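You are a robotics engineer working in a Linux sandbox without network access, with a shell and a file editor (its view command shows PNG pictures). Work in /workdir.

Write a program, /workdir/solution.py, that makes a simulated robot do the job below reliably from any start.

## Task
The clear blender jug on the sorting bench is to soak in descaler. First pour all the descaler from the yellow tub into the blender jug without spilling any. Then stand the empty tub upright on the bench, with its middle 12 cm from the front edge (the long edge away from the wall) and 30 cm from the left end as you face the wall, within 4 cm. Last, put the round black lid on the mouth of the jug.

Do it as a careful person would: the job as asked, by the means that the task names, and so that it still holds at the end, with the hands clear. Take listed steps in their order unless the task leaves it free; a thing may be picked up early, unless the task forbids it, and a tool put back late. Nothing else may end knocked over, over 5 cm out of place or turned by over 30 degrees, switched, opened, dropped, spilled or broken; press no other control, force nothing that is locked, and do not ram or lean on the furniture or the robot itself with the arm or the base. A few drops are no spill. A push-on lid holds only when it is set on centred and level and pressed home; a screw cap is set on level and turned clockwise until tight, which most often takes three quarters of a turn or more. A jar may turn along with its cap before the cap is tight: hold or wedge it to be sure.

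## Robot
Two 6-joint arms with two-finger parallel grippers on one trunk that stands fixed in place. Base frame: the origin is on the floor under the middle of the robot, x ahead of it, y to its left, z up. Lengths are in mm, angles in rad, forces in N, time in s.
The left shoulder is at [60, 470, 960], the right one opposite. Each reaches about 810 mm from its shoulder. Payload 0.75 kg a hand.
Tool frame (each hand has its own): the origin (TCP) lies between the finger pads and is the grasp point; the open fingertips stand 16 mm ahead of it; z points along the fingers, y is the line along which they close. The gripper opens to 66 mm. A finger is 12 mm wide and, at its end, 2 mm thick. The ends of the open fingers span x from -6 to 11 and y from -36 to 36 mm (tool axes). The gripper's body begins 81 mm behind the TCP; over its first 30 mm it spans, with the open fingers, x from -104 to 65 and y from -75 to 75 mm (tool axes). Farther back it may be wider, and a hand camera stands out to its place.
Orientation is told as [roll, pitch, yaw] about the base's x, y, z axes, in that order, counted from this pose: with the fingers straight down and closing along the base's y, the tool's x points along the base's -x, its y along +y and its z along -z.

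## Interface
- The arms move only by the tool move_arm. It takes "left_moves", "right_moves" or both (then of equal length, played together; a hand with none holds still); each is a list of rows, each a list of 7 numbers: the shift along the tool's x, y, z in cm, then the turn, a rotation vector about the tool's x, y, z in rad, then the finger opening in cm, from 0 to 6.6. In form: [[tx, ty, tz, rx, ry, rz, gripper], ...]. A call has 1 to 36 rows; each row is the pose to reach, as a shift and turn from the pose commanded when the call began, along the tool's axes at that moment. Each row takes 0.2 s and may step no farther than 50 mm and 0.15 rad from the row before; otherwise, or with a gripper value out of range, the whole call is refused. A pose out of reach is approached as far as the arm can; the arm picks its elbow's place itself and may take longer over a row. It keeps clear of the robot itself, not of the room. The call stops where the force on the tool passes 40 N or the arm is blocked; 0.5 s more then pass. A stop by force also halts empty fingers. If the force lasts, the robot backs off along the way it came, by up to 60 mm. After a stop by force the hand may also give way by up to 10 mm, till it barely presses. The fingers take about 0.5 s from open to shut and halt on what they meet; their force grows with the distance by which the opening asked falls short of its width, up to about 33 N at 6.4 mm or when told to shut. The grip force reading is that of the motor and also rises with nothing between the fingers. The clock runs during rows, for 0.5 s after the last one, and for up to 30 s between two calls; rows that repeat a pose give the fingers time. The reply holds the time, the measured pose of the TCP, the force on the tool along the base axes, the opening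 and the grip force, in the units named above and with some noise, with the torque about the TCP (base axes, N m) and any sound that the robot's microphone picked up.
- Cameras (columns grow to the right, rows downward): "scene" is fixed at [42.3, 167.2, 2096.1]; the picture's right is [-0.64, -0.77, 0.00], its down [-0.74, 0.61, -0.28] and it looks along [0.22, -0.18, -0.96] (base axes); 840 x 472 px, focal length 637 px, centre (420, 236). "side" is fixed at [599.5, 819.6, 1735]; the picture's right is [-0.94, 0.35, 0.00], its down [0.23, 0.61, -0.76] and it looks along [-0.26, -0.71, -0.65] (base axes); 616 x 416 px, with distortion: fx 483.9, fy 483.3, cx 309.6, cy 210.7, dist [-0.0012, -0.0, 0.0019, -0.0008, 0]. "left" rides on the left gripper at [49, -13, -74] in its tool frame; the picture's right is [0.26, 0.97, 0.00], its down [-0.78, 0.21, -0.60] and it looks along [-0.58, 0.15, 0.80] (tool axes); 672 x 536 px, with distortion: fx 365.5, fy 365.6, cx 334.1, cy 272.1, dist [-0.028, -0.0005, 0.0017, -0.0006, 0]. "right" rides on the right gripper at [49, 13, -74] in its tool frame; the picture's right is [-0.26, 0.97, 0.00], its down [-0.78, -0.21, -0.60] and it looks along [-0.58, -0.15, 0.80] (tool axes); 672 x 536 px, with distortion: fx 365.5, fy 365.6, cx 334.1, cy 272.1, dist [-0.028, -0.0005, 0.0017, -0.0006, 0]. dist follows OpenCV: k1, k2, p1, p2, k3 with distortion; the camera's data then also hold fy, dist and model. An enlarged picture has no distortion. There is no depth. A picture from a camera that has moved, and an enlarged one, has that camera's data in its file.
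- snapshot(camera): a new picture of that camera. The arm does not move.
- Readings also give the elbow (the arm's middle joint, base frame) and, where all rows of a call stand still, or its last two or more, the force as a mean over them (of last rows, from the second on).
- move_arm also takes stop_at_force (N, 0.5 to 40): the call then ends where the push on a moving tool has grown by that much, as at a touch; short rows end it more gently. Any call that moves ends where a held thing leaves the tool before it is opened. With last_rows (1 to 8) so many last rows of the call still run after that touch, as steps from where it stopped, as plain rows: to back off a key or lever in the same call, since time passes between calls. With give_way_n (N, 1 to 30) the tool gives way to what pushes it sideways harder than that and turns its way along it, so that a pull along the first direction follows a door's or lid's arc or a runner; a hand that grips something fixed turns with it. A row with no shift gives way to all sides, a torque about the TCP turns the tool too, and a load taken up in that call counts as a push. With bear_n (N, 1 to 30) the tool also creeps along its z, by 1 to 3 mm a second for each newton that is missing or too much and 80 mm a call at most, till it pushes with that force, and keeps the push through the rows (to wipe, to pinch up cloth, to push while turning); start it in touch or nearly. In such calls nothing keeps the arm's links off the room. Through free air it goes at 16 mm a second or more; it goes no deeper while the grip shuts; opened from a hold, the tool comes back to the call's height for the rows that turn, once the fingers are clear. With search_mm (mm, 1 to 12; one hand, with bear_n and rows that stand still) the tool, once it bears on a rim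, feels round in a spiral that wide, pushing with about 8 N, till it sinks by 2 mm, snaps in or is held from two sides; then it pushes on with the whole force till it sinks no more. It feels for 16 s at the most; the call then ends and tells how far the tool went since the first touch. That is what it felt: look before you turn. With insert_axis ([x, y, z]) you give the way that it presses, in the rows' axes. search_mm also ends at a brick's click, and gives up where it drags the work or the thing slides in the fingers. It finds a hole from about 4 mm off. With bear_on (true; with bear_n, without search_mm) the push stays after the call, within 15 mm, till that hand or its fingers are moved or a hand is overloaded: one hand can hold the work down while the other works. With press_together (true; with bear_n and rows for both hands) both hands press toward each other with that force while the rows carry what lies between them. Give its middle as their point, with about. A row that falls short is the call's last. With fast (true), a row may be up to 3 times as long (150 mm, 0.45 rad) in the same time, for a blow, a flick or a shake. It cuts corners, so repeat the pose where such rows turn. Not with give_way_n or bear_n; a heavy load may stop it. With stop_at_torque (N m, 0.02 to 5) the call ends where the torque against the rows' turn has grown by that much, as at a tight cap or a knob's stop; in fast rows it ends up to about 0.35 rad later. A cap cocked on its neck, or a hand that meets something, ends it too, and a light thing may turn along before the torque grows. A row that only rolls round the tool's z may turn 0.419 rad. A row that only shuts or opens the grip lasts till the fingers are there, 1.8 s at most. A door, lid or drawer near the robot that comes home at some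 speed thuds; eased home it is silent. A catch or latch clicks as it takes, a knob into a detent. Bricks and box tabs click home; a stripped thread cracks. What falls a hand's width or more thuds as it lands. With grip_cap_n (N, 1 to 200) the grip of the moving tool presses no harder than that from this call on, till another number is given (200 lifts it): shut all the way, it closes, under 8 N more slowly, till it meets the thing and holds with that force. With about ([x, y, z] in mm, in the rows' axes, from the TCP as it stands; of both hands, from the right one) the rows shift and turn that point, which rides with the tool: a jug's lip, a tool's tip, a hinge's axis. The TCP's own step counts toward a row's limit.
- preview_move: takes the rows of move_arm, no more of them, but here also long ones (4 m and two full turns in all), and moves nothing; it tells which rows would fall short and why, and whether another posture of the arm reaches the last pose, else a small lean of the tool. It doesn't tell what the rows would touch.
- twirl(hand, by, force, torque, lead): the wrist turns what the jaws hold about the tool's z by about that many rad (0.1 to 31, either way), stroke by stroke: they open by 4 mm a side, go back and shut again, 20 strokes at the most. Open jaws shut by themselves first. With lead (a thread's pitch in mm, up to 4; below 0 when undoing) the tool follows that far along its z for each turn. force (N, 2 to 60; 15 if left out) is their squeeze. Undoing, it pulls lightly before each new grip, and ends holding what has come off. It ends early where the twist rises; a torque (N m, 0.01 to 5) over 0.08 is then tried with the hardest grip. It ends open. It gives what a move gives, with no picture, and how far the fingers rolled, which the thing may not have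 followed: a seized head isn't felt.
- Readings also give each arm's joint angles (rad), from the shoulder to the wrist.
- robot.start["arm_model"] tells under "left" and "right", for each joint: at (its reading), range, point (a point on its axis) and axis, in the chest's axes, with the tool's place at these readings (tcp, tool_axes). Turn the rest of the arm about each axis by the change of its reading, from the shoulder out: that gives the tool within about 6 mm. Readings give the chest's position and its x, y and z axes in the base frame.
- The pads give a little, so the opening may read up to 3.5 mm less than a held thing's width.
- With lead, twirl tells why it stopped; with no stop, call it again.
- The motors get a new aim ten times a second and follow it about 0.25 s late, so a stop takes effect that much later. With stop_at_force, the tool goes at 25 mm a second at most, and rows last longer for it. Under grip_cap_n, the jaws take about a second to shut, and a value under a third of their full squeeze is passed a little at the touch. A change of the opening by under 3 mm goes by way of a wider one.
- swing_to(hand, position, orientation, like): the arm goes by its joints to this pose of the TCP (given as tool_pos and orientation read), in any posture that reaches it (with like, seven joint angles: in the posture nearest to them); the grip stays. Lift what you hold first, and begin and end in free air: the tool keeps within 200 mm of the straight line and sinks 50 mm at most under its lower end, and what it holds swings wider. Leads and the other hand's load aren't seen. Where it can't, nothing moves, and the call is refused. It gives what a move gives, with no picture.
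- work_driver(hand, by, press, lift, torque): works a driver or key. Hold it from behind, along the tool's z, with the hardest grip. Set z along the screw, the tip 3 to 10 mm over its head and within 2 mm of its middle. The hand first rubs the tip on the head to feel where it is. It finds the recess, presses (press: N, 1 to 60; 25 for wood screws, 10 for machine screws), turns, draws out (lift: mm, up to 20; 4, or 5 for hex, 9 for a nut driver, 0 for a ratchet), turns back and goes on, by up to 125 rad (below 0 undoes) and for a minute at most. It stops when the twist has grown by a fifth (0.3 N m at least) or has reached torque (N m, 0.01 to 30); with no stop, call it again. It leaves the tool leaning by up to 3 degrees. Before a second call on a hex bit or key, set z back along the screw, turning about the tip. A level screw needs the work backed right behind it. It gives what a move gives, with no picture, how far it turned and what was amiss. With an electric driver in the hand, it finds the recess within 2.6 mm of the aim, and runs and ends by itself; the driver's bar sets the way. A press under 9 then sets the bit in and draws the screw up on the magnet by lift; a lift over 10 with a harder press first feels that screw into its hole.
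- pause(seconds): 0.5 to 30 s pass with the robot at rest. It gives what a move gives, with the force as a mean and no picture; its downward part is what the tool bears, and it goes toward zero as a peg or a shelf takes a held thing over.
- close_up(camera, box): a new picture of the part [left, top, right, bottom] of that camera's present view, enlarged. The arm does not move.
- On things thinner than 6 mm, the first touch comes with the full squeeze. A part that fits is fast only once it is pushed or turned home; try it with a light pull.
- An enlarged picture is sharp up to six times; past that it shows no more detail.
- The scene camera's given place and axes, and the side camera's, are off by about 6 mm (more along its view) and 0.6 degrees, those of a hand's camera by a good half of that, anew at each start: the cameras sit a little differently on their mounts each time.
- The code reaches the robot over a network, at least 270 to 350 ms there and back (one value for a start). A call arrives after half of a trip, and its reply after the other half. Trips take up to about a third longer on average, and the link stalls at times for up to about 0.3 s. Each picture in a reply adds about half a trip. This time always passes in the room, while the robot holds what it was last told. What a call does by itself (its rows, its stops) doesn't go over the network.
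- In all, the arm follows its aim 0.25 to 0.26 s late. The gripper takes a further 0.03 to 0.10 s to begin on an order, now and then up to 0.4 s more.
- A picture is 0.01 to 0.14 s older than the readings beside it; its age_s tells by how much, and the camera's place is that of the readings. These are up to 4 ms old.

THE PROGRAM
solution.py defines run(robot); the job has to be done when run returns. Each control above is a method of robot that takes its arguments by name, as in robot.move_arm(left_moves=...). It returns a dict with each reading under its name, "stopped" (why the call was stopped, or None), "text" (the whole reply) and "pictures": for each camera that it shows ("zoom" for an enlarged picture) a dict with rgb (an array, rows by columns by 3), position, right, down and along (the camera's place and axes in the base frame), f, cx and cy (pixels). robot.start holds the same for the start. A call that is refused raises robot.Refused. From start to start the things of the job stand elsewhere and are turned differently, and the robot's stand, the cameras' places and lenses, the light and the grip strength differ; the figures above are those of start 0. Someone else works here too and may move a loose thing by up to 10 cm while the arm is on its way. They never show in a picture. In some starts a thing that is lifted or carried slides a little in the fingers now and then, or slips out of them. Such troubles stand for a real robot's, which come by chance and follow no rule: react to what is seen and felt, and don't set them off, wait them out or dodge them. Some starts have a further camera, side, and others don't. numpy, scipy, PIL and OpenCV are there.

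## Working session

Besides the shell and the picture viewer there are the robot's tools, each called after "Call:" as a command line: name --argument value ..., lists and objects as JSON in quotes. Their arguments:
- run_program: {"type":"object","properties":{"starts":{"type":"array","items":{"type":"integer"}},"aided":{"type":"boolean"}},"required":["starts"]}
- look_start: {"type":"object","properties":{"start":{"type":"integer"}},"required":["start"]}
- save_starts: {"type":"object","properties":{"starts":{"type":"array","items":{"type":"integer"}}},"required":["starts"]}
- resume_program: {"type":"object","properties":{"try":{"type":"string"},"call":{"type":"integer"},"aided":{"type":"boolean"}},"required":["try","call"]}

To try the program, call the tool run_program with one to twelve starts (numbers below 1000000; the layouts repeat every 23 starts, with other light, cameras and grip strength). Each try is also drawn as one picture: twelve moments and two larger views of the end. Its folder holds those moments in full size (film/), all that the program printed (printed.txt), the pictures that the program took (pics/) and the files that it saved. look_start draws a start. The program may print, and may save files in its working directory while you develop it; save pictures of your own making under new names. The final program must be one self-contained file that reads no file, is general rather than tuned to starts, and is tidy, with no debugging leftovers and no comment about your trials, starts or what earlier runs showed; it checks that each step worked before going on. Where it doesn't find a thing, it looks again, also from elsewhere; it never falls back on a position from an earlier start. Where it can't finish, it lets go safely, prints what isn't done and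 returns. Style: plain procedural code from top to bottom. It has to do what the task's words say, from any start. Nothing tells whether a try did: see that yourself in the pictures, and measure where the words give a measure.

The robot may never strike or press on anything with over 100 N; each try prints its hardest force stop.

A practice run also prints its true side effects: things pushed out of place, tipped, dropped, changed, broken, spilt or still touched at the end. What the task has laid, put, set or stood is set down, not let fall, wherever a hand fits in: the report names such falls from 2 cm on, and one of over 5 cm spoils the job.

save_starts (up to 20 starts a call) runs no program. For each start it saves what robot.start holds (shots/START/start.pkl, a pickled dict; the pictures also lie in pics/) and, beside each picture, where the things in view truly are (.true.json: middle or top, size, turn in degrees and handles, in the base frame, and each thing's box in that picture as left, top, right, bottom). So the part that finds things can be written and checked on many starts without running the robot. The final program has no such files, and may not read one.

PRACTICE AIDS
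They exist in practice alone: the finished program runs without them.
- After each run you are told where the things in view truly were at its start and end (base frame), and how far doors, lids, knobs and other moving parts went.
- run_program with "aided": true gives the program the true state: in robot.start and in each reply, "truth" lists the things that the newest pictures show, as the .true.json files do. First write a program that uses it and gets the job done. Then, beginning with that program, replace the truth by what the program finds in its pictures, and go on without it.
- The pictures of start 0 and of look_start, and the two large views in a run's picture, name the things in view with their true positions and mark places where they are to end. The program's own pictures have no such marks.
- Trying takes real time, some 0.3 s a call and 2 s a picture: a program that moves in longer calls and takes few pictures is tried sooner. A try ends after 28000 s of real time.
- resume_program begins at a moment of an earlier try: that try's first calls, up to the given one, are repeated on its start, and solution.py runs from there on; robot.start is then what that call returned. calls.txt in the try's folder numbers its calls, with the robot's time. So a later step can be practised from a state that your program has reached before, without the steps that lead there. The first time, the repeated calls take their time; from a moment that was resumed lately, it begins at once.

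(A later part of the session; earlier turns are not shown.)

```bash
cd /workdir; wc -l src/*; cat src/a_geom.py src/b_see.py
```

```text
  162 src/a_geom.py
  355 src/b_see.py
  315 src/c_plan.py
  105 src/d_move.py
  102 src/e_look.py
  309 src/f_job.py
 1348 total
"""Pour the descaler from the yellow tub into the blender jug, stand the tub on its spot, put the lid on the jug.

Lengths are in mm and angles in rad. A pose is a pair (position, rotation matrix); a thing's own frame has its
origin in the middle of its underside. The bench's frame has x toward the wall and y to the left.
"""
import cv2
import numpy as np
from scipy import ndimage
from scipy.spatial.transform import Rotation, Slerp

UP = np.array([0., 0., 1.])
HANDS = ('left', 'right')
THINGS, LOOSE = ('bench', 'scale', 'tub', 'jug', 'lid'), ('tub', 'jug', 'lid')
ORIGIN = np.zeros(3), np.eye(3)
EXACT = 1e-3
YAWS = np.radians(np.arange(0, 360, 10))

BENCH_Z = 860.
BENCH_HALF = np.array([250., 370.])
TUB_SPOT = np.array([-BENCH_HALF[0] + 120, BENCH_HALF[1] - 300, 0.])
BOARD_BOX = ((155, -195, 280), (260, 175, 530))
SCALE_BOXES = (((-140, -120, 12), (115, 120, 65)), ((-62, -128, 65), (100, 128, 105)),
               ((100, -20, 65), (135, 20, 165)), ((100, -92, 165), (140, 92, 260)))
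TUB_HALF, TUB_HEIGHT, TUB_CORNER, TUB_WALL = np.array([65., 50.]), 80., 9., 2.7
TUB_BOX = np.r_[-TUB_HALF, 0], np.r_[TUB_HALF, TUB_HEIGHT]
JUG_RADIUS, JUG_HEIGHT, JUG_CONE = 70., 205., (28.5, 32.)
JUG_HANDLE = np.array([[80, 0, 182], [95, 0, 180], [107, 0, 165], [106, 0, 135], [104, 0, 105], [90, 0, 87], [75, 0, 80.]])
LID_RADIUS, LID_HEIGHT, LID_SKIRT, KNOB_RADIUS = 74., 39., 12., 25.

SHOULDER = {'left': np.array([60., 470., 960.]), 'right': np.array([60., -470., 960.])}
JOINT_LOW = np.array([-2.96, -1.81, 0.035, -2.96, 0.1, -2.96])
JOINT_HIGH = np.array([2.96, 1.22, 2.5, 2.96, 2.19, 2.96])
UPPER_ARM, FOREARM, HAND_LENGTH = np.array([60., 0., 300.]), 300., 200.
HOME = np.array([0, -.337, 1.585, 0, 1.901, 0])
WIDTH = {'tub': TUB_WALL, 'lid': 2 * KNOB_RADIUS}
OPEN = {'tub': 40., 'lid': 66.}
APPROACH, LIFT = 100., 30.


class Trouble(Exception):
    """A step did not work out."""


# ---------------------------------------------------------------- geometry

def turn(axis, angle):
    """Rotation matrices about the x (0), y (1) or z (2) axis."""
    angle = np.asarray(angle, float)
    i, j = (axis + 1) % 3, (axis + 2) % 3
    R = np.zeros(angle.shape + (3, 3))
    R[..., axis, axis] = 1
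    R[..., i, i] = R[..., j, j] = np.cos(angle)
    R[..., j, i] = np.sin(angle)
    R[..., i, j] = -np.sin(angle)
    return R


def rotation(vectors):
    vectors = np.asarray(vectors, float)
    return Rotation.from_rotvec(vectors.reshape(-1, 3)).as_matrix().reshape(vectors.shape + (3,))


def unit(v):
    return v / (np.linalg.norm(v, axis=-1, keepdims=True) + 1e-12)


def compose(a, b):
    """The pose b, given in the frame of pose a, in the frame that a is given in."""
    return a[0] + np.einsum('...ij,...j->...i', a[1], b[0]), a[1] @ b[1]


def inverse(pose):
    R = np.swapaxes(pose[1], -1, -2)
    return -np.einsum('...ij,...j->...i', R, pose[0]), R


def place(pose, points):
    """Points of a pose's frame in the outer frame."""
    return pose[0][..., None, :] + points @ np.swapaxes(pose[1], -1, -2)


def shifted(pose, by):
    return pose[0] + by, pose[1]


def on_bench(xy, yaw=0.):
    return np.array([xy[0], xy[1], BENCH_Z]), turn(2, yaw)


def tilt_of(R):
    return np.arccos(np.clip(R[..., 2, 2], -1, 1))


def levelling(R, keep=0.):
    """The rotation that brings the z axis of R back to within the angle keep of upright."""
    return rotation(unit(np.cross(R[..., 2], UP)) * np.maximum(tilt_of(R) - keep, 0)[..., None])


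def box_corners(low, high):
    return np.array([[x, y, z] for x in (low[0], high[0]) for y in (low[1], high[1]) for z in (low[2], high[2])], float)


def ring(half_x, half_y, corner, step=2.5):
    """Points along a level rectangle with rounded corners, and their outward normals."""
    a = np.linspace(0, np.pi / 2, 25)
    arcs = [np.c_[sx * (half_x - corner) + corner * np.cos(a + k * np.pi / 2),
                  sy * (half_y - corner) + corner * np.sin(a + k * np.pi / 2)]
            for k, (sx, sy) in enumerate(((1, 1), (-1, 1), (-1, -1), (1, -1)))]
    line = np.concatenate(arcs + [arcs[0][:1]])
    length = np.r_[0, np.cumsum(np.linalg.norm(np.diff(line, axis=0), axis=1))]
    s = np.linspace(0, length[-1], int(length[-1] / step), endpoint=False)
    points = np.c_[np.interp(s, length, line[:, 0]), np.interp(s, length, line[:, 1]), 0 * s]
    return points, np.cross(unit(np.roll(points, -1, 0) - np.roll(points, 1, 0)), UP)


# ---------------------------------------------------------------- the arms' kinematics and shape

def forward(hand, q):
    """The tool's pose, the elbow and the wrist at the joint angles q."""
    waist = turn(2, q[..., 0])
    fore = waist @ turn(1, q[..., 1] + q[..., 2])
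    elbow = SHOULDER[hand] + waist @ turn(1, q[..., 1]) @ UPPER_ARM
    wrist = elbow + FOREARM * fore[..., 2]
    R = fore @ turn(2, q[..., 3]) @ turn(1, q[..., 4]) @ turn(2, q[..., 5])
    return (wrist + HAND_LENGTH * R[..., 2], R), elbow, wrist


def solve(hand, pose):
    """Joint angles for a tool pose, and the slack: rad to the nearest joint limit or dm to the end of the reach."""
    w = pose[0] - HAND_LENGTH * pose[1][..., 2] - SHOULDER[hand]
    out, reach = np.hypot(w[..., 0], w[..., 1]), np.linalg.norm(w, axis=-1)
    upper, crank = np.linalg.norm(UPPER_ARM), np.arctan2(UPPER_ARM[0], UPPER_ARM[2])
    bend = np.arccos(np.clip((reach ** 2 - upper ** 2 - FOREARM ** 2) / (2 * upper * FOREARM), -1, 1))
    q0 = np.arctan2(w[..., 1], w[..., 0])
    q1 = np.arctan2(out, w[..., 2]) - np.arctan2(FOREARM * np.sin(bend), upper + FOREARM * np.cos(bend)) - crank
    M = np.swapaxes(turn(2, q0) @ turn(1, q1 + bend + crank), -1, -2) @ pose[1]
    q = np.stack([q0, q1, bend + crank, np.arctan2(M[..., 1, 2], M[..., 0, 2]), tilt_of(M),
                  np.arctan2(M[..., 2, 1], -M[..., 2, 0])], -1)
    return q, np.minimum(np.minimum(q - JOINT_LOW, JOINT_HIGH - q).min(-1), (upper + FOREARM - 3 - reach) / 100)


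def finger_balls(opening):
    """Balls (x, y, z, radius) round the fingers, in the tool's frame."""
    shape = ((2, 2, 9, 7), (2, 4, -10, 9), (2, 9, -35, 14), (4, 14, -60, 19))
    return np.array([[x, side * (opening / 2 + y), z, r] for side in (-1, 1) for x, y, z, r in shape], float)


def hand_balls(hand, opening):
    rail = [[x, y, -88, 18] for x in (-14, 10) for y in (-60, -30, 0, 30, 60)]
    body = [[-88, 0, -105, 32], [-48, 0, -112, 22], [0, 0, -120, 34], [0, 0, -160, 34], [0, 0, -200, 34]]
    camera = [[49, 13 if hand == 'right' else -13, -74, 16]]
    return np.concatenate([rail, body, camera, finger_balls(opening)])


def arm_balls(hand, q, tool_balls):
    """Centres and radii of balls round the arm and round the given balls of the tool's frame."""
    tool, elbow, wrist = forward(hand, q)
    fore = wrist[..., None, :] + np.linspace(.125, 1, 8)[:, None] * (elbow - wrist)[..., None, :]
    upper = SHOULDER[hand] + np.linspace(.2, .8, 4)[:, None] * (elbow - SHOULDER[hand])[..., None, :]
    radii = np.r_[tool_balls[:, 3], 42, 50, [30] * 5, 45, [38] * 4]
    return np.concatenate([place(tool, tool_balls[:, :3]), fore, upper], -2), radii


# ---------------------------------------------------------------- pictures

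def project(pic, points):
    d = points - np.array(pic['position'])
    depth = np.maximum(d @ pic['along'], 1e-3)
    x, y = d @ pic['right'] / depth, d @ pic['down'] / depth
    if pic.get('dist') is not None:
        k1, k2, p1, p2, k3 = pic['dist']
        r2 = np.minimum(x * x + y * y, 4)
        gain = 1 + k1 * r2 + k2 * r2 ** 2 + k3 * r2 ** 3
        x, y = x * gain + 2 * p1 * x * y + p2 * (r2 + 2 * x * x), y * gain + p1 * (r2 + 2 * y * y) + 2 * p2 * x * y
    return np.stack([pic['cx'] + pic['f'] * x, pic['cy'] + pic.get('fy', pic['f']) * y], -1)


def sample(image, uv):
    """The image's values at the pixel places uv; not a number outside it."""
    if image.ndim == 3:
        return np.stack([sample(image[..., k], uv) for k in range(image.shape[2])], -1)
    return ndimage.map_coordinates(image, [uv[..., 1] - .5, uv[..., 0] - .5], order=1, cval=np.nan)


def smooth(pic, sigma=.7):
    return cv2.GaussianBlur(pic['rgb'].astype(np.float32), (0, 0), sigma)


def yellowness(rgb):
    low, high = np.minimum(rgb[..., 0], rgb[..., 1]), np.maximum(rgb[..., 0], rgb[..., 1])
    return (2 * low - high - rgb[..., 2]) / (low + 12)


def tones(rgb):
    """Log brightness, redness and lack of blue: the last two hardly change with light and shade."""
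    log = np.log(rgb + 5)
    return np.stack([log.mean(-1), log[..., 0] - log[..., 1], log[..., 1] - log[..., 2]], -1)


def hidden(eye, points, balls):
    """Which points lie behind one of the balls (centres, radii)."""
    ray, to_ball = points - eye, balls[0] - eye
    along, square = unit(ray) @ to_ball.T, (to_ball ** 2).sum(1)
    ahead = (along > 0) & (along < np.linalg.norm(ray, axis=-1)[..., None]) & (square > balls[1] ** 2)
    return (ahead & (square - along ** 2 < balls[1] ** 2)).any(-1)


def silhouette(pic, pose, boxes, shape, to_pixels):
    """A mask of the boxes as they fall on the bench's plane, seen from the camera."""
    eye, mask = np.array(pic['position']), np.zeros(shape, np.uint8)
    for box in boxes:
        ray = place(pose, box_corners(*box)) - eye
        corners = to_pixels(eye + ray * (BENCH_Z - eye[2]) / ray[:, 2:])
        cv2.fillConvexPoly(mask, cv2.convexHull(np.round(corners).astype(np.int32)), 1)
    return mask > 0


# ---------------------------------------------------------------- fitting a thing's outline to a picture

def prism_outline(eye, edge, bottom, top, rounding=0.):
    """Outline points of an upright prism seen from eye, with the direction that leads out of the outline."""
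    points, out = edge
    facing = np.sum((eye - points) * out, 1) > 0
    upper, lower = facing != (eye[2] > top), facing != (eye[2] < bottom)
    X = [points[upper] + top * UP, points[lower] + bottom * UP]
    along = [np.cross(UP, out[upper]), np.cross(UP, out[lower])]
    away = [out[upper] + UP, out[lower] - UP]
    heights = np.arange(bottom + 2, top - 1, 2.5)[:, None]
    for i in np.nonzero(facing != np.roll(facing, 1))[0]:
        X.append((points[i] + points[i - 1]) / 2 + heights * UP)
        along.append(UP + 0 * heights)
        away.append(out[i] + 0 * heights)
    X, along, away = np.concatenate(X), np.concatenate(along), np.concatenate(away)
    normal = unit(np.cross(along, X - eye))
    normal *= np.sign(np.sum(normal * away, 1))[:, None]
    return X + rounding * normal, normal


def tub_outline(eye):
    """The outside of the tub and, from above, the inner edge of its near walls."""
    X, normal = prism_outline(eye, ring(*TUB_HALF, TUB_CORNER), 0, TUB_HEIGHT)
    points, out = ring(*(TUB_HALF - TUB_WALL), TUB_CORNER - TUB_WALL)
    points = points + TUB_HEIGHT * UP
    near = (np.sum((eye - points) * out, 1) > 0) & (eye[2] > TUB_HEIGHT)
    return np.r_[X, points[near]], np.r_[normal, unit(np.cross(points - eye, np.cross(UP, out)))[near]]


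def lid_outline(eye):
    """The rounded edges of the lid's flange and of its knob."""
    flange = prism_outline(eye, ring(*[LID_RADIUS - 4] * 3), 16, 19.5, 4)
    knob = prism_outline(eye, ring(*[KNOB_RADIUS - 4] * 3), 32.5, LID_HEIGHT - 4, 4)
    return np.r_[flange[0], knob[0]], np.r_[flange[1], knob[1]]


def rim_outline(eye):
    """The part of the jug's rim that is not seen against the jug's own wall."""
    points, out = ring(*[JUG_RADIUS] * 3)
    points = points + JUG_HEIGHT * UP
    clear = np.sum(unit(eye - points) * out, 1) < .05
    return points[clear], out[clear]


def cone_outline(eye):
    points, out = ring(*[JUG_CONE[0]] * 3)
    return points + JUG_CONE[1] * UP, out


def yellow_step(inside, outside):
    """How much a change of colour looks like the edge of the tub."""
    drop = yellowness(inside) - yellowness(outside)
    return np.where(yellowness(inside) > .3, np.minimum(drop, .6), 0) * 4


def dark_step(inside, outside):
    """How much a change of colour looks like the edge of a black thing."""
    change = tones(outside) - tones(inside)
    light = np.maximum(change[..., 0], -.5 * change[..., 0])
    return (1.5 * light + 3 * np.hypot(change[..., 1], change[..., 2])) * (yellowness(inside) < .3)


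def glass_step(inside, outside):
    """How much a change of colour looks like the edge of greyish glass."""
    change = tones(outside) - tones(inside)
    return 12 * (change[..., 1] + change[..., 2])


def steel_step(inside, outside):
    return 2 * (tones(inside) - tones(outside))[..., 0]


# For each feature: its outline, the look of its edge, and how much of the outline a good fit must have on edges.
FEATURES = {'tub': (tub_outline, yellow_step, .55), 'lid': (lid_outline, dark_step, .4),
            'cone': (cone_outline, steel_step, .7), 'rim': (rim_outline, glass_step, .55)}


def outline_in_view(pic, pose, outline, balls):
    """The outline's points that the picture can show: in the thing's frame, in pixels, and their normals there."""
    X, normal = outline(pose[1].T @ (pic['position'] - pose[0]))
    uv = project(pic, place(pose, X))
    across = project(pic, place(pose, X + .1 * normal)) - uv
    size = np.array(pic['rgb'].shape[1::-1])
    shown = (uv > 6).all(1) & (uv < size - 6).all(1) & ~hidden(pic['position'], place(pose, X), balls)
    return X[shown], uv[shown], unit(across[shown])


def moved(pose, pivot, change):
    """The pose shifted by change[:3] and turned by change[3:] about its point pivot."""
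    R = rotation(change[..., 3:]) @ pose[1]
    return pose[0] + change[..., :3] + pose[1] @ pivot - R @ pivot, R


def fit(pic, pose, outline, step, balls, shift, lean):
    """Fit an outline to the picture's edges, near a pose that is known to about shift (mm) and lean (rad).

    Returns the pose and the share of the visible outline that lies on an edge of the right kind.
    """
    spread = np.r_[np.broadcast_to(shift, 3), np.broadcast_to(lean, 3)].astype(float)
    X, uv, across = outline_in_view(pic, pose, outline, balls)
    if len(X) < 15:
        return pose, 0.
    pivot = X.mean(0)
    pixel = np.linalg.norm(place(pose, X) - pic['position'], axis=1).mean() / pic['f']
    rgb, rng = smooth(pic), np.random.default_rng(0)

    # A random search, narrowing round the best tries, brings the outline close to the edges.
    change, scatter = np.zeros(6), np.diag(spread ** 2)
    for gap in np.maximum(spread[:2].max() * np.array([.4, .3, .2, .12, .08]) / pixel, 2):
        X, uv, across = outline_in_view(pic, moved(pose, pivot, change), outline, balls)
        if len(X) < 15:
            return pose, 0.
        X, across = X[::1 + len(X) // 80], across[::1 + len(X) // 80]
        tries = rng.multivariate_normal(change, scatter, 1000)
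        uv = project(pic, place(moved(pose, pivot, tries), X))
        blurred = smooth(pic, gap / 2)
        score = np.tanh(np.nan_to_num(step(sample(blurred, uv - gap * across), sample(blurred, uv + gap * across))))
        best = tries[np.argsort(.003 * ((tries / spread) ** 2).sum(1) - score.mean(1))[:25]]
        change, scatter = best[:8].mean(0), np.cov(best.T) + np.diag((.04 * spread) ** 2)

    # Least squares on the nearest edges then settles it.
    for window in (max(3 / pixel, 3), max(1.5 / pixel, 3), 3):
        X, uv, across = outline_in_view(pic, moved(pose, pivot, change), outline, balls)
        if len(X) < 15:
            return pose, 0.
        offsets = np.arange(-window - 2, window + 2.1, .25)
        colours = sample(rgb, uv[:, None] + offsets[:, None] * across[:, None])
        strength = np.nan_to_num(step(colours[:, :-16], colours[:, 16:]))
        slope = np.nan_to_num(np.linalg.norm(colours[:, 4:-12] - colours[:, 12:-4], axis=-1))
        edge = (np.maximum(strength, 0) * slope).argmax(1)
        found = strength[np.arange(len(X)), edge] > .3
        target = uv + offsets[8 + edge][:, None] * across
        width = max(1.5, window / 2, .5 / pixel)
        for _ in range(4):
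            nudged = moved(pose, pivot, change + np.r_[np.zeros((1, 6)), 1e-4 * np.eye(6)])
            miss = np.sum((project(pic, place(nudged, X)) - target) * across, -1)
            jacobian = (miss[1:] - miss[0]) / 1e-4
            weighted = jacobian * found / (1 + (miss[0] / width) ** 2) ** 2 / (2 * width) ** 2
            change = change - np.linalg.solve(weighted @ jacobian.T + np.diag(spread ** -2),
                                              weighted @ miss[0] + change / spread ** 2)
    return moved(pose, pivot, change), float(np.mean(found & (np.abs(miss[0]) < max(2, 1 / pixel))))


def match(pic, feature, pose, balls, shift, lean=EXACT):
    """The pose in which a feature shows near the given one, or None."""
    outline, step, least = FEATURES[feature]
    pose, quality = fit(pic, pose, outline, step, balls, shift, lean)
    return pose if quality > least else None


def share_in_view(eye, feature, pose, balls):
    points = place(pose, FEATURES[feature][0](pose[1].T @ (eye - pose[0]))[0])
    return 1 - hidden(eye, points, balls).mean()


# ---------------------------------------------------------------- finding things in a picture of the whole bench

def plan_view(pic, frame, half, cell):
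    """The picture laid on a level plane: its colours, and where each cell lies. Rows run along the frame's x."""
    x, y = np.meshgrid(np.arange(-half[0], half[0] + 1, cell), np.arange(-half[1], half[1] + 1, cell), indexing='ij')
    points = frame[0] + np.stack([x, y, 0 * x], -1) @ frame[1].T
    return sample(smooth(pic), project(pic, points)), points


def disc_mean(values, inner, outer, cell):
    """The mean of the known values in a ring round each cell; not a number where few are known."""
    r = np.hypot(*np.mgrid[-outer:outer + 1:cell, -outer:outer + 1:cell])
    kernel = ((r >= inner) & (r <= outer)).astype(np.float64)
    total, count = (cv2.filter2D(v, -1, kernel / kernel.sum(), borderType=cv2.BORDER_CONSTANT)
                    for v in (np.nan_to_num(values).astype(np.float64), np.isfinite(values).astype(np.float64)))
    return np.where(count > .3, total / np.maximum(count, .3), np.nan)


def best_cell(score, least):
    score = np.nan_to_num(score, nan=-np.inf)
    return np.unravel_index(score.argmax(), score.shape) if score.max() > least else None


def find_tub(pic):
    """The upright tub's rough pose: the yellow patch that best matches its outline."""
    frame, half, cell = on_bench((550, 0)), (450, 700), 4
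    rgb, points = plan_view(pic, frame, half, cell)
    yellow = np.nan_to_num(yellowness(rgb))
    labels, count = ndimage.label(cv2.dilate((yellow > max(.25, .55 * np.sort(yellow, None)[-100])).astype(np.uint8), None))
    eye, box = np.array(pic['position']), (np.r_[2 - TUB_HALF, 0], np.r_[TUB_HALF - 2, TUB_HEIGHT])
    best, tub = .6, None
    for label in np.nonzero(np.bincount(labels.ravel())[1:] > 100)[0] + 1:
        patch = np.zeros(labels.shape, np.uint8)
        cv2.fillConvexPoly(patch, cv2.convexHull(np.argwhere(labels == label)[:, ::-1].astype(np.int32)), 1)
        patch = cv2.erode(patch, None) > 0
        ray = points[patch].mean(0) - eye
        middle = eye + ray * (BENCH_Z + .55 * TUB_HEIGHT - eye[2]) / ray[2]
        for yaw in np.radians(np.arange(0, 180, 4)):
            pose = on_bench(middle, yaw)
            mask = silhouette(pic, pose, [box], patch.shape, lambda p: ((p - points[0, 0]) / cell)[:, 1::-1])
            overlap = (mask & patch).sum() / (mask | patch).sum()
            if overlap > best:
                best, tub = overlap, pose
    return tub


def wood_tone(pic, near):
    """The bench's tones, from the warm-coloured surroundings of a point on it."""
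    rgb, points = plan_view(pic, on_bench(near), (170, 170), 4)
    tone = tones(rgb)[(np.linalg.norm(points - near, axis=-1) > 90) & (yellowness(rgb) < .3)]
    warmth = tone[:, 1] + tone[:, 2]
    low, high = np.percentile(warmth, [35, 75])
    return np.median(tone[(warmth >= low) & (warmth <= high)], 0)


def woodness(rgb, wood):
    off = tones(rgb) - wood
    off[..., 0] = np.maximum(off[..., 0] - .15, -.3 * off[..., 0])
    return np.exp(-((off / [.25, .06, .14]) ** 2).sum(-1) / 2)


def wood_edge(rgb, wood):
    """For each row, the share of its cells where the wood of the rows before it ends."""
    rgb = ndimage.uniform_filter1d(np.nan_to_num(rgb), 15, axis=1)
    tone = tones(rgb)
    change = np.linalg.norm((np.roll(tone, -1, 0) - np.roll(tone, 1, 0)) * [1, 3, 3], axis=-1)
    return (change / (change + .08) * np.roll(woodness(rgb, wood), 3, 0) * np.roll(rgb[..., 0] > 0, -2, 0)).mean(1)


def find_bench(pic, wood):
    """The bench top's pose: the rectangle of its size that holds the most wood, set on its front and side edges."""
    best, bench = .1, None
    for yaw in np.radians(np.arange(-81, 82, 3)):
        frame = on_bench((550, 0), yaw)
        rgb, points = plan_view(pic, frame, BENCH_HALF + 450, 10)
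        score = ndimage.uniform_filter(np.nan_to_num(woodness(rgb, wood) - .3), np.round(BENCH_HALF / 5), mode='constant')
        if score.max() > best:
            best, bench = score.max(), (points[best_cell(score, 0)], frame[1])
    if bench is None:
        return None
    best, rough, slack = .4, bench, 90
    bench = None
    for yaw in np.radians(np.arange(-5, 5.1, .5)):
        frame = rough[0], rough[1] @ turn(2, yaw)
        rgb, _ = plan_view(pic, frame, BENCH_HALF + slack, 2)
        lengthwise, crosswise = rgb[:, slack // 2:-slack // 2], rgb[slack // 2:-slack // 2].swapaxes(0, 1)
        depth = wood_edge(lengthwise[::-1], wood)[::-1][:slack + 1] + .3 * wood_edge(lengthwise, wood)[-slack - 1:]
        width = wood_edge(crosswise[::-1], wood)[::-1][:slack + 1] + wood_edge(crosswise, wood)[-slack - 1:]
        if depth[3:-3].max() + width[3:-3].max() > best:
            best = depth[3:-3].max() + width[3:-3].max()
            bench = compose(frame, (np.r_[depth[3:-3].argmax(), width[3:-3].argmax(), 0] * 2. - (slack - 6) * (1 - UP),
                                    np.eye(3)))
    return bench


def bench_view(pic, bench, height, balls):
    """A plan view over the bench at a height, with what the arms and the breaker board hide marked as unknown."""
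    rgb, points = plan_view(pic, shifted(bench, height * UP), BENCH_HALF, 4)
    eye = np.array(pic['position'])
    grow = (BENCH_Z + height - eye[2]) / (BENCH_Z - eye[2])
    board = silhouette(pic, bench, [BOARD_BOX], rgb.shape[:2],
                       lambda p: ((eye + (p - eye) * grow - points[0, 0]) @ bench[1] / 4)[:, 1::-1])
    rgb[board | hidden(eye, points, balls)] = np.nan
    return rgb, points


def find_jug(pic, bench, balls):
    """The jug's rough place: its bright steel cone shows in a dark ring."""
    rgb, points = bench_view(pic, bench, JUG_CONE[1], balls)
    light = tones(rgb)[..., 0]
    around = disc_mean(light, 34, 48, 4)
    uneven = np.sqrt(np.maximum(disc_mean(light ** 2, 34, 48, 4) - around ** 2, 0))
    cell = best_cell(np.minimum(disc_mean(light, 0, 16, 4), disc_mean(light, 16, 24, 4)) - around - uneven, .25)
    return None if cell is None else on_bench(points[cell])


def handle_yaw(pic, jug):
    """The way the jug's black handle points."""
    yaws, light = np.radians(np.arange(0, 360, 3)), tones(smooth(pic))[..., 0]
    beside = [sample(light, project(pic, place((jug[0], turn(2, yaws + by)), JUG_HANDLE))) for by in (0, -.25, .25)]
    return yaws[np.nan_to_num(np.minimum(beside[1], beside[2]) - beside[0] * 1.3).mean(1).argmax()]


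def find_lid(pic, bench, wood, balls):
    """The lid's rough place: a dark, colourless disc with wood round it."""
    rgb, points = bench_view(pic, bench, 20, balls)
    off = tones(rgb) - wood
    black = np.clip(-(off[..., 1] + off[..., 2]) / (.5 * wood[1:].sum()), 0, 1) * np.clip(-off[..., 0] / .4, 0, 1)
    inside = np.minimum(disc_mean(black, 0, 40, 4), disc_mean(black, 40, 68, 4))
    cell = best_cell(inside - disc_mean(black, 80, 100, 4), .35)
    return None if cell is None else on_bench(points[cell])


def find_scale(pic, bench, wood, balls, things):
    """The scale's pose: its outline covers the part of the bench where neither wood nor another thing shows."""
    rgb, points = bench_view(pic, bench, 0, balls)
    value = np.nan_to_num(.5 - woodness(rgb, wood))
    for thing in things:
        value[np.linalg.norm(points - thing[0], axis=-1) < 90] = 0
    poses = [compose(bench, (np.array([x, y, 0.]), np.eye(3))) for x in range(-180, 111, 6) for y in range(-300, 301, 6)]
    totals = [value[silhouette(pic, pose, SCALE_BOXES, value.shape,
                               lambda p: ((p - points[0, 0]) @ bench[1] / 4)[:, 1::-1])].sum() for pose in poses]
    return poses[np.argmax(totals)] if max(totals) > 500 else None
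```

```bash
cd /workdir; cat src/c_plan.py
```

```text
# ---------------------------------------------------------------- keeping clear of things

def box_gap(points, pose, low, high):
    """How far the points are outside a box that is given in a pose's frame."""
    beyond = np.abs((points - pose[0]) @ pose[1] - np.add(low, high) / 2) - np.subtract(high, low) / 2
    return np.linalg.norm(np.maximum(beyond, 0), axis=-1) + np.minimum(beyond.max(-1), 0)


def cylinder_gap(points, pose, radius, height):
    d = points - pose[0]
    out, over = np.hypot(d[..., 0], d[..., 1]) - radius, d[..., 2] - height
    return np.hypot(np.maximum(out, 0), np.maximum(over, 0)) + np.minimum(np.maximum(out, over), 0)


def room_gap(points, world, ignore=()):
    """How far the points are from the nearest thing in the room."""
    bench = world['bench']
    boxes = [('robot', ORIGIN, (-300, -610, 700), (180, 610, 833)), ('robot', ORIGIN, (-300, -220, 833), (0, 220, 1700)),
             ('bench', bench, np.r_[-BENCH_HALF, -800], np.r_[BENCH_HALF, 0]),
             ('wall', bench, (BENCH_HALF[0], -600, -800), (BENCH_HALF[0] + 200, 600, 2000)), ('wall', bench, *BOARD_BOX),
             ('jug', world['jug'], (55, -10, 70), (120, 10, 192))]
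    boxes += [('scale', world['scale'], *box) for box in SCALE_BOXES]
    boxes += [('tub', world['tub'], *TUB_BOX)] if 'tub' in world else []
    cylinders = [('jug', JUG_RADIUS, JUG_HEIGHT), ('lid', LID_RADIUS, LID_HEIGHT - 12), ('lid', KNOB_RADIUS, LID_HEIGHT)]
    gaps = [box_gap(points, *box) for name, *box in boxes if name not in ignore]
    gaps += [cylinder_gap(points, world[name], *size) for name, *size in cylinders if name in world and name not in ignore]
    return np.min(gaps, 0)


def clearance(hand, q, tool_balls, world, ignore=()):
    """The least gap between an arm at the joint angles q and the room or the other arm."""
    centres, radii = arm_balls(hand, q, tool_balls)
    other, other_radii = world[HANDS[hand == 'left']]
    square = (centres ** 2).sum(-1)[..., None] - 2 * centres @ other.T + (other ** 2).sum(-1)
    to_other = (np.sqrt(np.maximum(square, 0)) - other_radii - 25).min(-1)
    return (np.minimum(room_gap(centres, world, ignore), to_other) - radii).min(-1)


def load_balls(name, hold):
    """Balls that make up the tub or the lid, in the frame of the tool that holds it in the pose hold."""
    if name == 'tub':
        radius = 12
        edge = ring(*(TUB_HALF - 10), 0, 22)[0]
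        centres = np.concatenate([edge + z * UP for z in (10, 40, 70)])
    else:
        radius = 13
        centres = ring(*[LID_RADIUS - 12] * 3, 20)[0] + 13 * UP
    return np.c_[place(hold, centres), np.full(len(centres), radius)]


def ease(hand, poses, tool_balls, world, ignore=()):
    """Joint angles for tool poses, and how comfortable each is: 1 is roomy, under 0 cannot be done."""
    q, slack = solve(hand, poses)
    rating = np.minimum(slack / .3, 1)
    able = rating > 0
    if able.any():
        rating[able] = np.minimum(rating[able], clearance(hand, q[able], tool_balls, world, ignore) / 40)
    return q, rating


def laden_balls(hand, name, grip):
    return np.r_[hand_balls(hand, WIDTH[name]), load_balls(name, inverse(grip))]


def bent_paths(hand, start, goal, bends, hold):
    """Tool poses along the line between two sets of joint angles, bent by a shift and a yaw at three points."""
    t = np.linspace(0, 1, 41)[:, None]
    p, R = forward(hand, start + t * (goal - start))[0]
    if hold is not None:
        tilts = tilt_of(R @ hold[1])
        R = levelling(R @ hold[1], np.maximum(tilts[0] * (1 - 2 * t[:, 0]), tilts[-1] * (2 * t[:, 0] - 1))) @ R
    bend = np.c_[7 * t * (1 - t) ** 5, 16 * t ** 2 * (1 - t) ** 2, 7 * t ** 5 * (1 - t)] * [2, 1, 2] @ bends
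    return p + bend[..., :3], turn(2, bend[..., 3] / 300) @ R


def route(hand, start, goal, tool_balls, world, ignore=(), hold=None):
    """Tool poses from the joint angles start to goal, clear of the room, or None. A held thing is kept level."""
    ends = np.array([start, goal])
    end_gap, end_slack = clearance(hand, ends, tool_balls, world, ignore), solve(hand, forward(hand, ends)[0])[1]
    rng, mean, spread = np.random.default_rng(0), np.zeros((3, 4)), np.full((3, 4), 60.)
    best = np.inf, np.zeros((3, 4)), None
    for attempt in range(14):
        bends = np.r_[[best[1]], rng.normal(mean, spread, (59, 3, 4))]
        p, R = bent_paths(hand, start, goal, bends, hold)
        q, slack = solve(hand, (p, R))
        jumps = np.abs(np.diff(q, axis=1)).max(-1)
        gone = np.c_[np.zeros(len(p)), np.cumsum(np.linalg.norm(np.diff(p, axis=1), axis=-1) + 100 * jumps, 1)]
        wanted = np.minimum(45, np.minimum(end_gap[0] + .1 * gone, end_gap[1] + .1 * (gone[:, -1:] - gone)))
        short = np.maximum(wanted - clearance(hand, q, tool_balls, world, ignore), 0) / (np.maximum(wanted, 0) / 3 + 3)
        strain = np.maximum(min(.12, end_slack.min()) - slack, 0) / .06
        worst = np.maximum(np.maximum(short, strain).max(1), jumps.max(1) / .35 * (jumps.max(1) > .35))
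        cost = gone[:, -1] + 400 * worst + 800 * (short + strain).mean(1)
        order = cost.argsort()
        best = worst[order[0]], bends[order[0]], (p[order[0]], R[order[0]])
        if best[0] < .3 and (attempt > 2 or order[0] == attempt == 0):
            break
        mean, spread = bends[order[:6]].mean(0), .5 * spread + .5 * bends[order[:6]].std(0) + 2
    return best[2] if best[0] < 1 else None


# ---------------------------------------------------------------- choosing grips

def leaning_tool(heading, lean, side):
    """A tool that leans from straight down toward a heading; its fingers close across that heading."""
    return turn(2, heading) @ turn(1, np.pi - lean) @ turn(2, np.pi * side)


def backed_off(tool, by):
    """The tool's pose on its way in to a grip, this far short of it."""
    return shifted(tool, by * unit(.25 * UP - tool[1][..., 2]))


def tub_grips():
    """Tool poses in the tub's frame that pinch one wall while the hand stays clear of the others."""
    grips, body = [], hand_balls('left', 0)[:-8]
    for wall in (0, 1):
        frame, (out, half) = (np.zeros(3), turn(2, wall * np.pi / 2)), np.roll(TUB_HALF, wall)
        for lean in np.radians([0, 15, 25, 35, 42, 49, 55, 60]):
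            for way, side in ((1, 0), (1, 1), (-1, 0), (-1, 1))[:4 if lean else 2]:
                for ahead in (0, 4, -4, 8, -8, 12, -12, 16, -16, 24):
                    grip = compose(frame, (np.array([out - TUB_WALL / 2, way * ahead, TUB_HEIGHT - 15]),
                                           leaning_tool(way * np.pi / 2, lean, side)))
                    over_side_wall = (half + ahead) * np.cos(lean) - 15 * np.sin(lean)
                    gap = box_gap(place(grip, body[:, :3] * [1, 0, 1]), ORIGIN, *TUB_BOX) - body[:, 3]
                    if over_side_wall > 19 and gap.min() > 7:
                        grips.append(grip)
                        break
    return grips


def lid_grips():
    """Tool poses in the lid's frame that pinch the knob with the fingertips just over the flange."""
    grips = []
    for lean in np.radians(np.arange(15, 66, 5)):
        for side in (0, 1):
            R = leaning_tool(0., lean, side)
            tip = R @ [2.5, 0, 10]
            lowest = (R @ [[-6, 11], [0, 0], [16, 16]])[2].min()
            grips.append((np.array([-tip[0], -tip[1], LID_HEIGHT - 10 - lowest]), R))
    return grips


def hands_and_grips(name):
    return [(hand, grip) for hand in HANDS for grip in (tub_grips() if name == 'tub' else lid_grips())]


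def turned_about(spots, yaws):
    """Level poses on each of the spots with each of the yaws."""
    return np.repeat(spots, len(yaws), 0), np.tile(turn(2, yaws), (len(spots), 1, 1))


def one_of(poses, index):
    return poses[0][index], poses[1][index]


def grip_ease(hand, name, poses, grip, world):
    """How comfortable it is to come in to a grip, to lift, and to leave, for each of a thing's poses."""
    tool = compose(poses, grip)
    places = [backed_off(tool, by)[0] for by in (0, 50, APPROACH)] + [tool[0] + LIFT * UP]
    q, slack = solve(hand, (np.array(places), tool[1]))
    rating = np.where(np.abs(q - q[0]).max((0, 2)) < 1, np.minimum(slack.min(0) / .3, 1), -1)
    able = rating > .1
    if able.any():
        balls, support = hand_balls(hand, OPEN[name]), 'jug' if poses[0][0, 2] > BENCH_Z + 100 else 'bench'
        rating[able] = np.min([rating[able], clearance(hand, q[:, able], balls, world, (name, support)).min(0) / 40,
                               clearance(hand, q[0, able], balls[:-8], world, (name,)) / 25], 0)
    return rating


def best_way_round(hand, name, grip, world):
    """Of the poses in which a thing looks the same, the one that suits a grip best, as (ease, pose)."""
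    spot, R = world[name]
    poses = turned_about([spot], np.arctan2(R[1, 0], R[0, 0]) + (YAWS[::len(YAWS) // 2] if name == 'tub' else YAWS))
    rating = grip_ease(hand, name, poses, grip, world)
    return rating.max(), one_of(poses, rating.argmax())


def standing_room(name, poses, world):
    """How much room a thing has round it in each of the poses: 1 is enough."""
    body = load_balls(name, ORIGIN)
    return np.minimum((room_gap(place(poses, body[:, :3]), world, (name, 'bench')) - body[:, 3]).min(-1) / 20, 1)


def best_rest(hand, name, grip, spots, costs, world):
    """The best pose in which to set a held thing down on one of the spots, as (ease less the spot's cost, pose)."""
    poses = turned_about(spots, YAWS)
    rating = standing_room(name, poses, world)
    able = rating > .1
    if able.any():
        rating[able] = np.minimum(rating[able], grip_ease(hand, name, one_of(poses, able), grip, world))
    rating = np.where(rating > .1, rating * (1 - np.repeat(costs, len(YAWS))), -1)
    return rating.max(), one_of(poses, rating.argmax())


def rest_on_spot(hand, grip, world):
    """The best pose for the held tub on its spot or a little off it, as (ease, pose)."""
    best = -1, None
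    for off in (0, 12, 24):
        spots = place(world['bench'], TUB_SPOT + off * turn(2, np.arange(8 if off else 1) * np.pi / 4)[:, :, 0])
        if best[0] < 1 - off / 40:
            best = max(best, best_rest(hand, 'tub', grip, spots, [off / 40] * len(spots), world), key=lambda rest: rest[0])
    return best


def bench_spots(world):
    return place(world['bench'], np.array([[x, y, 0.] for x in range(-160, 161, 40) for y in range(-280, 281, 40)]))


def seat_of(jug):
    return jug[0] + (JUG_HEIGHT - LID_SKIRT) * UP


def rest_on_jug(hand, grip, world, eye):
    """The best pose for the held lid on the jug, as (ease, pose); the scene camera at eye should see its edge."""
    poses = turned_about([seat_of(world['jug'])], YAWS)
    rating = grip_ease(hand, 'lid', poses, grip, world)
    edge = ring(*[LID_RADIUS] * 3, 15)[0] + poses[0][0] + 18 * UP
    for k in np.nonzero(rating > .1)[0]:
        balls = arm_balls(hand, solve(hand, compose(one_of(poses, k), grip))[0], hand_balls(hand, WIDTH['lid']))
        rating[k] *= np.interp(hidden(eye, edge, (balls[0], balls[1] + 8)).mean(), [.3, .6, .8], [1, .8, .3])
    return rating.max(), one_of(poses, rating.argmax())


POUR_TILTS, BRINK = np.radians([15, 30, 45, 60, 75, 90, 104]), np.radians(35)


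def pour_pose(jug, spout, heading, tilt):
    """The tub tilted toward its direction spout, which faces heading, with that whole corner edge over the mouth."""
    degrees = np.degrees(tilt)
    lip = np.r_[np.sign([np.cos(spout), np.sin(spout)]) * (TUB_HALF - 3), TUB_HEIGHT]
    ahead = np.interp(degrees, [0, 30, 45, 60, 75, 90, 105], [-20, 5, 18, 22, 17, 6, 2])
    over = np.interp(degrees, [0, 30, 45, 60, 75, 90, 105], [104, 89, 75, 58, 41, 25, 22])
    R = turn(2, heading) @ turn(1, tilt) @ turn(2, -spout)
    offset = np.stack(np.broadcast_arrays(ahead * np.cos(heading), ahead * np.sin(heading), JUG_HEIGHT + over), -1)
    return jug[0] + offset - R @ lip, R


def best_pour(hand, grip, world):
    """The best way to pour with a grip, over a corner away from the fingers: (ease, spout, a heading for each tilt)."""
    pour = -1, None, None
    held_wall = np.sign(grip[1][:2, 1] @ grip[0][:2]) * grip[1][:2, 1]
    for corner in ((1, 1), (-1, 1), (-1, -1), (1, -1)):
        for angle in np.radians([45, 22, 68]) if np.dot(corner, held_wall) < 0 else ():
            spout = np.arctan2(corner[1] * np.sin(angle), corner[0] * np.cos(angle))
            poses = compose(pour_pose(world['jug'], spout, YAWS, POUR_TILTS[:, None]), grip)
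            if solve(hand, poses)[1].max(1).min() / .3 < max(pour[0], .1):
                continue
            q, rating = ease(hand, poses, hand_balls(hand, WIDTH['tub']), world, ('tub',))
            best, came_from = rating[0] - .05 * (abs(angle - np.pi / 4) > .1), []
            for k in range(1, len(POUR_TILTS)):
                options = np.array([np.where(np.abs(np.roll(q[k - 1], by, 0) - q[k]).max(1) < .7,
                                             np.minimum(np.roll(best, by), rating[k]) - .02 * abs(by), -1) for by in (-1, 0, 1)])
                best = options.max(0)
                came_from.append(options.argmax(0) - 1)
            path = [best.argmax()]
            for step in came_from[::-1]:
                path.insert(0, path[0] - step[path[0] % len(YAWS)])
            if best.max() > pour[0]:
                pour = best.max(), spout, YAWS[1] * np.array(path)
    return pour


# A use is (ease, hand, grip, the pose that the thing is first carried to).

def pouring_uses(world):
    uses = []
    for hand, grip in hands_and_grips('tub'):
        rating, spout, headings = best_pour(hand, grip, world)
        if rating > .15:
            rating = min(rating, .35 + .65 * max(rest_on_spot(hand, grip, world)[0], 0))
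            uses.append((rating, hand, grip, pour_pose(world['jug'], spout, headings[0], POUR_TILTS[0])))
    return uses


def resting_uses(name, rest):
    """The uses that end in the pose which rest(hand, grip) gives."""
    rests = [(*rest(hand, grip), hand, grip) for hand, grip in hands_and_grips(name)]
    return [(rating, hand, grip, shifted(pose, LIFT * UP)) for rating, pose, hand, grip in rests if rating > .15]


def detour_uses(name, uses, world):
    """The uses that take a thing to a place on the bench where it can be gripped anew for one of the given uses."""
    spots = bench_spots(world)
    poses = turned_about(spots, YAWS)
    room, later = standing_room(name, poses, world), np.zeros(len(poses[0]))
    for rating, hand, grip, _ in sorted(uses, key=lambda use: -use[0])[:10]:
        able = (room > .5) & (later < rating)
        if able.any():
            later[able] = np.clip(grip_ease(hand, name, one_of(poses, able), grip, world), later[able], rating)
    later = later.reshape(len(spots), 2 if name == 'tub' else len(YAWS), -1)
    later = np.minimum(np.broadcast_to(later.max(1, keepdims=True), later.shape).ravel(), room)
    later -= np.linalg.norm(poses[0] - world[name][0], axis=1) / 2000
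    poses, later = one_of(poses, later > .3), later[later > .3]
    firsts = sorted(hands_and_grips(name), key=lambda first: -best_way_round(first[0], name, first[1], world)[0])
    detours = []
    for hand, grip in firsts[:6] if len(later) else ():
        rating = np.minimum(grip_ease(hand, name, poses, grip, world), later)
        detours.append((rating.max(), hand, grip, shifted(one_of(poses, rating.argmax()), LIFT * UP)))
    return detours


def choose(name, uses, world):
    """The use that is best all the way from where the thing is, as (ease, hand, grip, its pose now, its next pose)."""
    plans = []
    for rating, hand, grip, goal in uses:
        first, pose = best_way_round(hand, name, grip, world)
        if min(first, rating) > .15:
            plans.append((.7 * min(first, rating) + .15 * (first + rating), hand, grip, pose, goal))
    for plan in sorted(plans, key=lambda plan: -plan[0])[:12]:
        _, hand, grip, pose, goal = plan
        ends = [solve(hand, compose(end, grip))[0] for end in (shifted(pose, LIFT * UP), goal)]
        if route(hand, *ends, laden_balls(hand, name, grip), world, (name,), inverse(grip)):
            return plan
    return None
```

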